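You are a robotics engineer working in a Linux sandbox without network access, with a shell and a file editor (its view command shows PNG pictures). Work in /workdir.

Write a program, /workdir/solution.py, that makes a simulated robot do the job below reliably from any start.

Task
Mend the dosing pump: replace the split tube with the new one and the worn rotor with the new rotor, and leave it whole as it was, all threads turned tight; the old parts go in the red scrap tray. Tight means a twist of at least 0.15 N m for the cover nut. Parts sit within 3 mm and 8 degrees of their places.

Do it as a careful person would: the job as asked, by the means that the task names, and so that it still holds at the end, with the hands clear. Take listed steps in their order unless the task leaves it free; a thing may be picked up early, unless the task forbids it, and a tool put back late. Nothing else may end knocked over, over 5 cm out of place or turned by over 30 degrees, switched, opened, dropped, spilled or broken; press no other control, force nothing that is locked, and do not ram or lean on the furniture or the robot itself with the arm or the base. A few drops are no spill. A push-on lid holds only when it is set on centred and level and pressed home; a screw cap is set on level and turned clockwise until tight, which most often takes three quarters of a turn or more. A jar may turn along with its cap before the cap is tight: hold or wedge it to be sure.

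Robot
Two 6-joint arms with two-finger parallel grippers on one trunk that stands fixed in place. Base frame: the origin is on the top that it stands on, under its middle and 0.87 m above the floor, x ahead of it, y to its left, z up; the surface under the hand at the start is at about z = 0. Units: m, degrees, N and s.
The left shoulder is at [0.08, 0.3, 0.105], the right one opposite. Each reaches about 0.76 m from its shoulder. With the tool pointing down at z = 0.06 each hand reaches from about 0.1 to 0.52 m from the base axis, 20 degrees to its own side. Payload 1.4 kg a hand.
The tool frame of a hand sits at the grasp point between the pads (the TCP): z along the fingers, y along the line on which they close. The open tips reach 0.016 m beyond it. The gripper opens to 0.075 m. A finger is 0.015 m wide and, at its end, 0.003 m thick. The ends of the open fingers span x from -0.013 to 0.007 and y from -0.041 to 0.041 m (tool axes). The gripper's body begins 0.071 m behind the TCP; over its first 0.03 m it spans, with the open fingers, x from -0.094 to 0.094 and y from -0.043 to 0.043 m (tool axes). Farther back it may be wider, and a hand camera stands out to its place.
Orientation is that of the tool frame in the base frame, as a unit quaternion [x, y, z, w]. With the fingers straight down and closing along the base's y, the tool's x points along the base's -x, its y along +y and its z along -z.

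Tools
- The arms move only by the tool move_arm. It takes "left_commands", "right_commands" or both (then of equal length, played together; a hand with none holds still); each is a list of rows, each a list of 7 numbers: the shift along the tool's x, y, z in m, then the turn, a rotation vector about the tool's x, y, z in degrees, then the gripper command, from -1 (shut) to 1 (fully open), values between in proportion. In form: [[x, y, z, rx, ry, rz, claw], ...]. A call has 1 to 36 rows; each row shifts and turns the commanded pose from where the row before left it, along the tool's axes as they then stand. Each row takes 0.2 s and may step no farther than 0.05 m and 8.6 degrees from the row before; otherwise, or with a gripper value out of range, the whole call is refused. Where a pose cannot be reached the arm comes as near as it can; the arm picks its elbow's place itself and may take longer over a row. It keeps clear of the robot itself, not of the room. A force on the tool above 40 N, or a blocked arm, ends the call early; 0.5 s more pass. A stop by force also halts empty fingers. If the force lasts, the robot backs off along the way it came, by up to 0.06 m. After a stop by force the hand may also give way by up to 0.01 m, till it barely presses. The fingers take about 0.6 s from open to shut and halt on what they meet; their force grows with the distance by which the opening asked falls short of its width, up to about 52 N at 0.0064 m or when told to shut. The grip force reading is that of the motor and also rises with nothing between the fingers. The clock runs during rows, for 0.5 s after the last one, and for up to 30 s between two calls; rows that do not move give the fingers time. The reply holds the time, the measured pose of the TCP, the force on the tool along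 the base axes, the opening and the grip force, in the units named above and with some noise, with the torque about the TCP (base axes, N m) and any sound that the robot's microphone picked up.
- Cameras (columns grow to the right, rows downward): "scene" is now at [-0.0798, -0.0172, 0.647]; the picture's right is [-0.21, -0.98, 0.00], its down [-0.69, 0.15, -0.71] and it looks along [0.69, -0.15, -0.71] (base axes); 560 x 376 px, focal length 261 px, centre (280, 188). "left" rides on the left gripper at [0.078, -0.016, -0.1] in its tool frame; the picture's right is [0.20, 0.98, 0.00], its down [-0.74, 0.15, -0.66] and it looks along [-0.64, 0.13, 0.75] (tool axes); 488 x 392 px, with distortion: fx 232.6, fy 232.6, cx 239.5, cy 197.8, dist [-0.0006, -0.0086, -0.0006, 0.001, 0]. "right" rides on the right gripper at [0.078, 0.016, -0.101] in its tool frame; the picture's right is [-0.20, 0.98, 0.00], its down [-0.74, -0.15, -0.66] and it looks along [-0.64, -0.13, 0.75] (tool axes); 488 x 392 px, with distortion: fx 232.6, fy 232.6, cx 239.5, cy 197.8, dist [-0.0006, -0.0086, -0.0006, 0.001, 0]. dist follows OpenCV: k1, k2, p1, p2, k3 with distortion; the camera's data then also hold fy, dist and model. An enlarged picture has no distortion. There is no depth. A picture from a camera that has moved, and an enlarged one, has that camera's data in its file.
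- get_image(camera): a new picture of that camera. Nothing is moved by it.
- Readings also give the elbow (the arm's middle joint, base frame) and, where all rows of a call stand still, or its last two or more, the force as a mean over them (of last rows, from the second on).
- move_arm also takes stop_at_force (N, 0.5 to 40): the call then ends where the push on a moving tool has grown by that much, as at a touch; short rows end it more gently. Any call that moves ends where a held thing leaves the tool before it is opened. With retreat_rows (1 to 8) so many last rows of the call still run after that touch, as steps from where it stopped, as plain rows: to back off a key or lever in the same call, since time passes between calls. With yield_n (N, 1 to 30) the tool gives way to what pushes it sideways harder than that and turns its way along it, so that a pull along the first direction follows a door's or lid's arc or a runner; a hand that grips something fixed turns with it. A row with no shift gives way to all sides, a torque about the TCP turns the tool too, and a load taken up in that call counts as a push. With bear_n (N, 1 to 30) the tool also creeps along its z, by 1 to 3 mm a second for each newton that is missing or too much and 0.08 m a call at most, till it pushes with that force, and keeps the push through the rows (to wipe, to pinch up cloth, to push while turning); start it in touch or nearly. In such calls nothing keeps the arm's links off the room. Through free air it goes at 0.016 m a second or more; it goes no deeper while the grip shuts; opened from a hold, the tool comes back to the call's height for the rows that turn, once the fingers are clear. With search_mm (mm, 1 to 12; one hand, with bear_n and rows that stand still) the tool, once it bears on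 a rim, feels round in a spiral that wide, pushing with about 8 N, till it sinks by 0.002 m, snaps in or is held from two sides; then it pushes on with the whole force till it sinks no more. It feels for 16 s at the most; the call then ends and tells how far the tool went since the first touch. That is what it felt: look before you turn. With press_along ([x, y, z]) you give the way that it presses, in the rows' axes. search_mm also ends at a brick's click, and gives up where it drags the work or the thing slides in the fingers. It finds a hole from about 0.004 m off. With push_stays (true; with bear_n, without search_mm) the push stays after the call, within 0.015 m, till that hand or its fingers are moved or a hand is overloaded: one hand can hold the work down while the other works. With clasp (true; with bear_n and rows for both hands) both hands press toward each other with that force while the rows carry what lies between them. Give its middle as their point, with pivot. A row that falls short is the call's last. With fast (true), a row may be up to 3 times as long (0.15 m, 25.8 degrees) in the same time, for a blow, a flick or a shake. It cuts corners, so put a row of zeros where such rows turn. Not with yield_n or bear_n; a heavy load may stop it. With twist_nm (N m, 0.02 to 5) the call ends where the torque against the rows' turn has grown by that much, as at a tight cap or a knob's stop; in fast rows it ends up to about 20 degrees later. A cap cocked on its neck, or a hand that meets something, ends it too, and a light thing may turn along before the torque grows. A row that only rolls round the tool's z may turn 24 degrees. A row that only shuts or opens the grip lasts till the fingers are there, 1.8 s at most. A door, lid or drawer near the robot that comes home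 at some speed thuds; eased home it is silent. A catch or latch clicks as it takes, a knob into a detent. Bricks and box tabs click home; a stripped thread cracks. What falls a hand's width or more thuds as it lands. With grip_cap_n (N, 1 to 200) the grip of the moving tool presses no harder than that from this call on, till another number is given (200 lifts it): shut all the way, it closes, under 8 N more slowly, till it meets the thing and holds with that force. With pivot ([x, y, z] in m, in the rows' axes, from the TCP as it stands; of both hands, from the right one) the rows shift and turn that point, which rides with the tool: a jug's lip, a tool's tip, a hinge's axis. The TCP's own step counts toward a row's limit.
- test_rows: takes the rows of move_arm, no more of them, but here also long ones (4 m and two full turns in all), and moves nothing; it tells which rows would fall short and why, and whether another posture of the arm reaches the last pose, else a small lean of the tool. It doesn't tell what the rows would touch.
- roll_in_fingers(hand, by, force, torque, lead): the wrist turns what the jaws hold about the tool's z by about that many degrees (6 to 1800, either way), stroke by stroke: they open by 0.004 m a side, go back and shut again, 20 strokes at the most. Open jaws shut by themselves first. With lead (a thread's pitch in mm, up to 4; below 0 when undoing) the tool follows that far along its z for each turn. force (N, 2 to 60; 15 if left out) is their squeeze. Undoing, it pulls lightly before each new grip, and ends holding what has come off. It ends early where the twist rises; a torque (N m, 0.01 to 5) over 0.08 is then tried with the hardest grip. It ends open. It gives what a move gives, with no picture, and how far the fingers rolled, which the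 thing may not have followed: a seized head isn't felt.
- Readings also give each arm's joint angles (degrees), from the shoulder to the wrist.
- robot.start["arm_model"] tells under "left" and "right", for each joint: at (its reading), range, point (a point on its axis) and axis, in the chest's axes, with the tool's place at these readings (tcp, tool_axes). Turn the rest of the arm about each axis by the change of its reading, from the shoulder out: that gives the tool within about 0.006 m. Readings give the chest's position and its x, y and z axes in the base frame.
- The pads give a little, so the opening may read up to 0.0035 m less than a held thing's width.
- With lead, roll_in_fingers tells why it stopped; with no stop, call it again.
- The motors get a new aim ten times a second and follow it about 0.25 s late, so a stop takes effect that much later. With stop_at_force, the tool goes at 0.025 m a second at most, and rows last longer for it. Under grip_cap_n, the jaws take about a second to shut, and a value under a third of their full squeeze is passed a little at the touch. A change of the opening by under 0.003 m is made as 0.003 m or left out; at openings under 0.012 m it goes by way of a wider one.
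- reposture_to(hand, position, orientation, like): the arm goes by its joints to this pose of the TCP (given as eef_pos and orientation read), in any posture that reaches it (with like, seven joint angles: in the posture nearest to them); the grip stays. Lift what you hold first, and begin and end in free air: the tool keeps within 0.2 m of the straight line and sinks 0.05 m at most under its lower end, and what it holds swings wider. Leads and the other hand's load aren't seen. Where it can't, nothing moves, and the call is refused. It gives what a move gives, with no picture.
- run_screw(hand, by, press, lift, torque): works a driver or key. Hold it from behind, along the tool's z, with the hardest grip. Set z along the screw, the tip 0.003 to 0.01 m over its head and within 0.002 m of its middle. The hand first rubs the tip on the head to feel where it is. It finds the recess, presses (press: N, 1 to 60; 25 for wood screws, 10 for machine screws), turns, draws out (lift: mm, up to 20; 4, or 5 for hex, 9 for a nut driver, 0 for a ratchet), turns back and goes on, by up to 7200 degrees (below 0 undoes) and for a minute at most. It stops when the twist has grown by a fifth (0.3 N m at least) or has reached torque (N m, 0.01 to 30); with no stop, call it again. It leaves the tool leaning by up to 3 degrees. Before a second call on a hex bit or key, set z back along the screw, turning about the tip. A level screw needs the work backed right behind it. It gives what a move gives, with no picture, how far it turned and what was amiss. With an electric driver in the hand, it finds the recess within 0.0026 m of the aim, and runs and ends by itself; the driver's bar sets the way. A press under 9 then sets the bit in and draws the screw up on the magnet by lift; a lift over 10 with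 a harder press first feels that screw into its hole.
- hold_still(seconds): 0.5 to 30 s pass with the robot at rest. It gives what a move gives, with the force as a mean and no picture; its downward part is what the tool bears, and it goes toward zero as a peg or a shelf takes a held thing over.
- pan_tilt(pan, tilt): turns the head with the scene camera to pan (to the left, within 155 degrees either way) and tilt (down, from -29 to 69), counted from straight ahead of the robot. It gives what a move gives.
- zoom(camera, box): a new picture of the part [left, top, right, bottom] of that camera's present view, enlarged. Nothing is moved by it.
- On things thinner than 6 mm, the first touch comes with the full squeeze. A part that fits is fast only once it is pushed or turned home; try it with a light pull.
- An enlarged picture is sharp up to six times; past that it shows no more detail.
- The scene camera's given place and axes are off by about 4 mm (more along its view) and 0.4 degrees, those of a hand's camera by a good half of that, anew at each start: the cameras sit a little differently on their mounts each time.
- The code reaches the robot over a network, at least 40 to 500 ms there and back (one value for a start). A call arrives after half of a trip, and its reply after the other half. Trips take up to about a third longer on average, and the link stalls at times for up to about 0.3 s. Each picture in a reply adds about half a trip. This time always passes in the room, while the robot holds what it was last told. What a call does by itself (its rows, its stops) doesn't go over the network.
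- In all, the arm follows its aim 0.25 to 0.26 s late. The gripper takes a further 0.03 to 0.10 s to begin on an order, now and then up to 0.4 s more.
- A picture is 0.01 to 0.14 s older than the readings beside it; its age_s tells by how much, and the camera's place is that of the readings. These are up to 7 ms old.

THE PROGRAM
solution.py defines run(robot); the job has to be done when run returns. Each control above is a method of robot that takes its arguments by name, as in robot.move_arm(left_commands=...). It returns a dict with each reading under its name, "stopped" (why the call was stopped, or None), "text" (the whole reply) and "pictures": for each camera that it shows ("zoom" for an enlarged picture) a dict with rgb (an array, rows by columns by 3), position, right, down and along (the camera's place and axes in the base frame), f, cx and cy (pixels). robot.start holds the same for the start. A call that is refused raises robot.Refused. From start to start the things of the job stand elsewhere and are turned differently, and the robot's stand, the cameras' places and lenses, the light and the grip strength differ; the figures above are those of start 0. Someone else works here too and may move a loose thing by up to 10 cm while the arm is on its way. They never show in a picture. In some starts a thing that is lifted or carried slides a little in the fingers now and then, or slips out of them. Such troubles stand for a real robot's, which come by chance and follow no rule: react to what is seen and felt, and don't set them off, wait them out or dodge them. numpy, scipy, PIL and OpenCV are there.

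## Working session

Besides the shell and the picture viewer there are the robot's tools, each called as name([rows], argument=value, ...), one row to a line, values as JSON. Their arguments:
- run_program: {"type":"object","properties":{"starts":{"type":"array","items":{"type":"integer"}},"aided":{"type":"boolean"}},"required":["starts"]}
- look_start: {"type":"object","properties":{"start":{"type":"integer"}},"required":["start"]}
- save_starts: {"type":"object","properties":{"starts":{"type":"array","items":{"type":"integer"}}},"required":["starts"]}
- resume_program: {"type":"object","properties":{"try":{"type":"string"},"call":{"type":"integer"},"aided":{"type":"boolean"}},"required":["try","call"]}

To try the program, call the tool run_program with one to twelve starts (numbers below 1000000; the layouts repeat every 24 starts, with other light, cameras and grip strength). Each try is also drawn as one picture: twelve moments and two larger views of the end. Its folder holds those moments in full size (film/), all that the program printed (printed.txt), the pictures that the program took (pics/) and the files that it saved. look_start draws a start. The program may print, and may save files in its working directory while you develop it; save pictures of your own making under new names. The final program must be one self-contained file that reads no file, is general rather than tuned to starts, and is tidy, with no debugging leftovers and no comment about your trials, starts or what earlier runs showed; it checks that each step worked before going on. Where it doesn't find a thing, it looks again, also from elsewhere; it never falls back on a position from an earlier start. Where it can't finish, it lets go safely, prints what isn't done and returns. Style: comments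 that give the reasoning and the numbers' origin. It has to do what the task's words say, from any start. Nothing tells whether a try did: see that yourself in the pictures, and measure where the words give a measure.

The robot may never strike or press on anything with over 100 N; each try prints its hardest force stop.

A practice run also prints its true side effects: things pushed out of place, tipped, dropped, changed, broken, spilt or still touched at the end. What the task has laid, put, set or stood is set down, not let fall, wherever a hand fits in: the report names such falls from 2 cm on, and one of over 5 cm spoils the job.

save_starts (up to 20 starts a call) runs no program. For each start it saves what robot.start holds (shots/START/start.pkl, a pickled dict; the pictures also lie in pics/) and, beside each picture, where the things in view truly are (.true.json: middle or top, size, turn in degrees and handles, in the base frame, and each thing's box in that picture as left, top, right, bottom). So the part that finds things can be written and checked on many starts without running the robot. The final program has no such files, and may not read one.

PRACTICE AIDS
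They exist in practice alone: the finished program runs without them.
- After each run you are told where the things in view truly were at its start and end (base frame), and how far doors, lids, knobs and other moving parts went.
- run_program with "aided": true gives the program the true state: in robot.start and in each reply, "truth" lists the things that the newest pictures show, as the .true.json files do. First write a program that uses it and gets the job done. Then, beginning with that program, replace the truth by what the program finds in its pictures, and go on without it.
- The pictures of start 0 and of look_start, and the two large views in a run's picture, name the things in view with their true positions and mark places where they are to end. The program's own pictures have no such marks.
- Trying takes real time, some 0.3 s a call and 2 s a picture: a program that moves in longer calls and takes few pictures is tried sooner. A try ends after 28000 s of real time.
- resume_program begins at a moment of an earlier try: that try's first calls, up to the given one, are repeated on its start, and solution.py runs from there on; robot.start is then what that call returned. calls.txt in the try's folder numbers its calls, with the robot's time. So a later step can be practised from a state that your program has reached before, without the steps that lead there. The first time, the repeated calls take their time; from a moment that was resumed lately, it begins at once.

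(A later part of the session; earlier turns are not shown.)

View /tmp/ms.png

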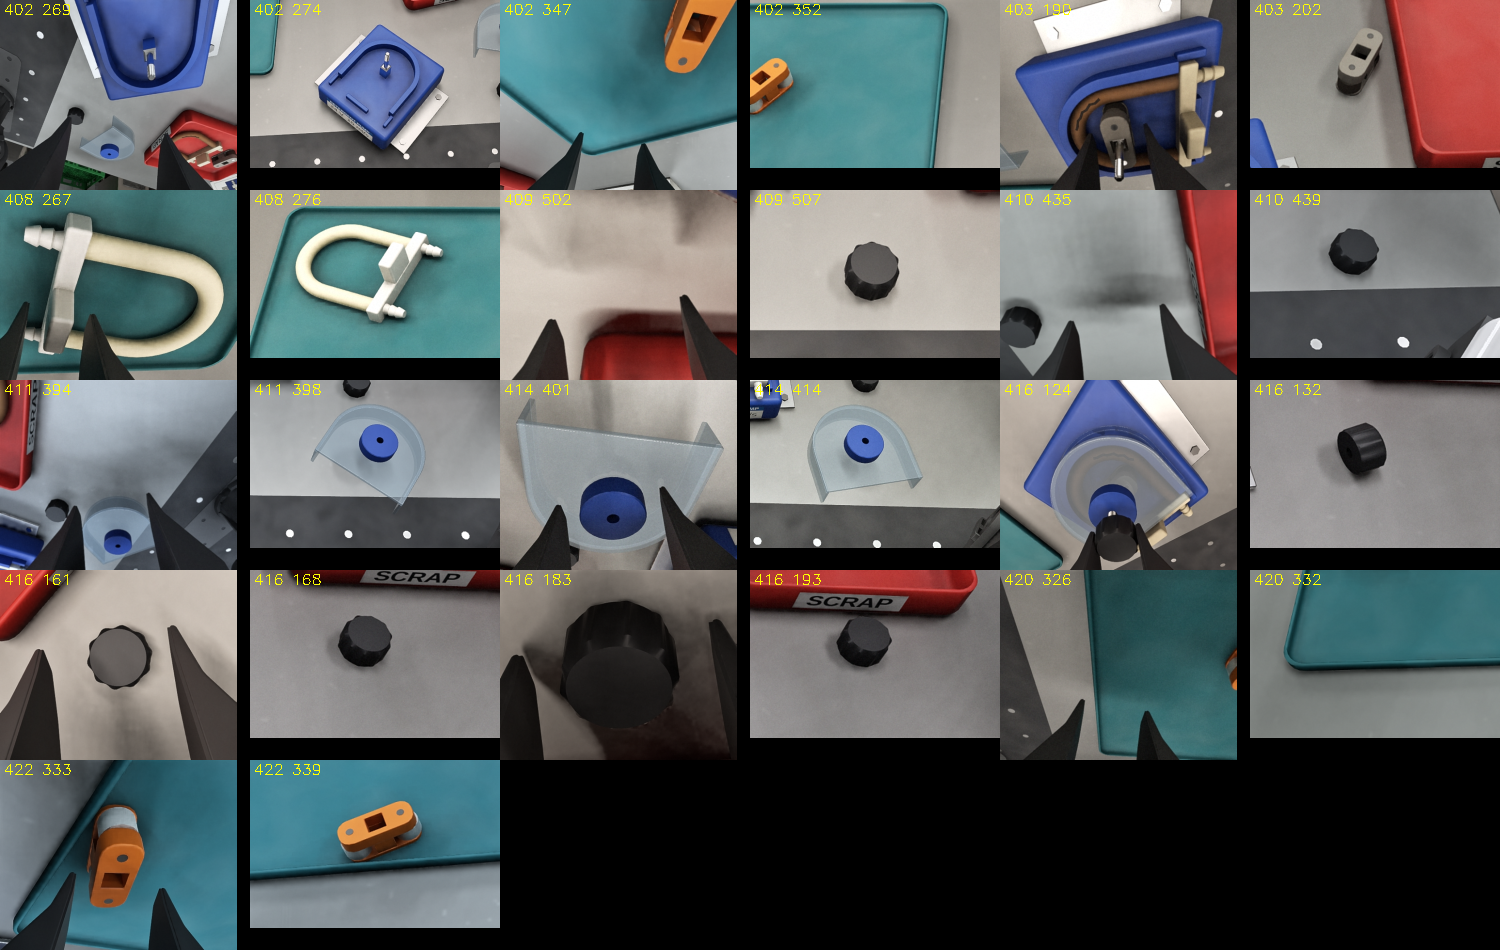

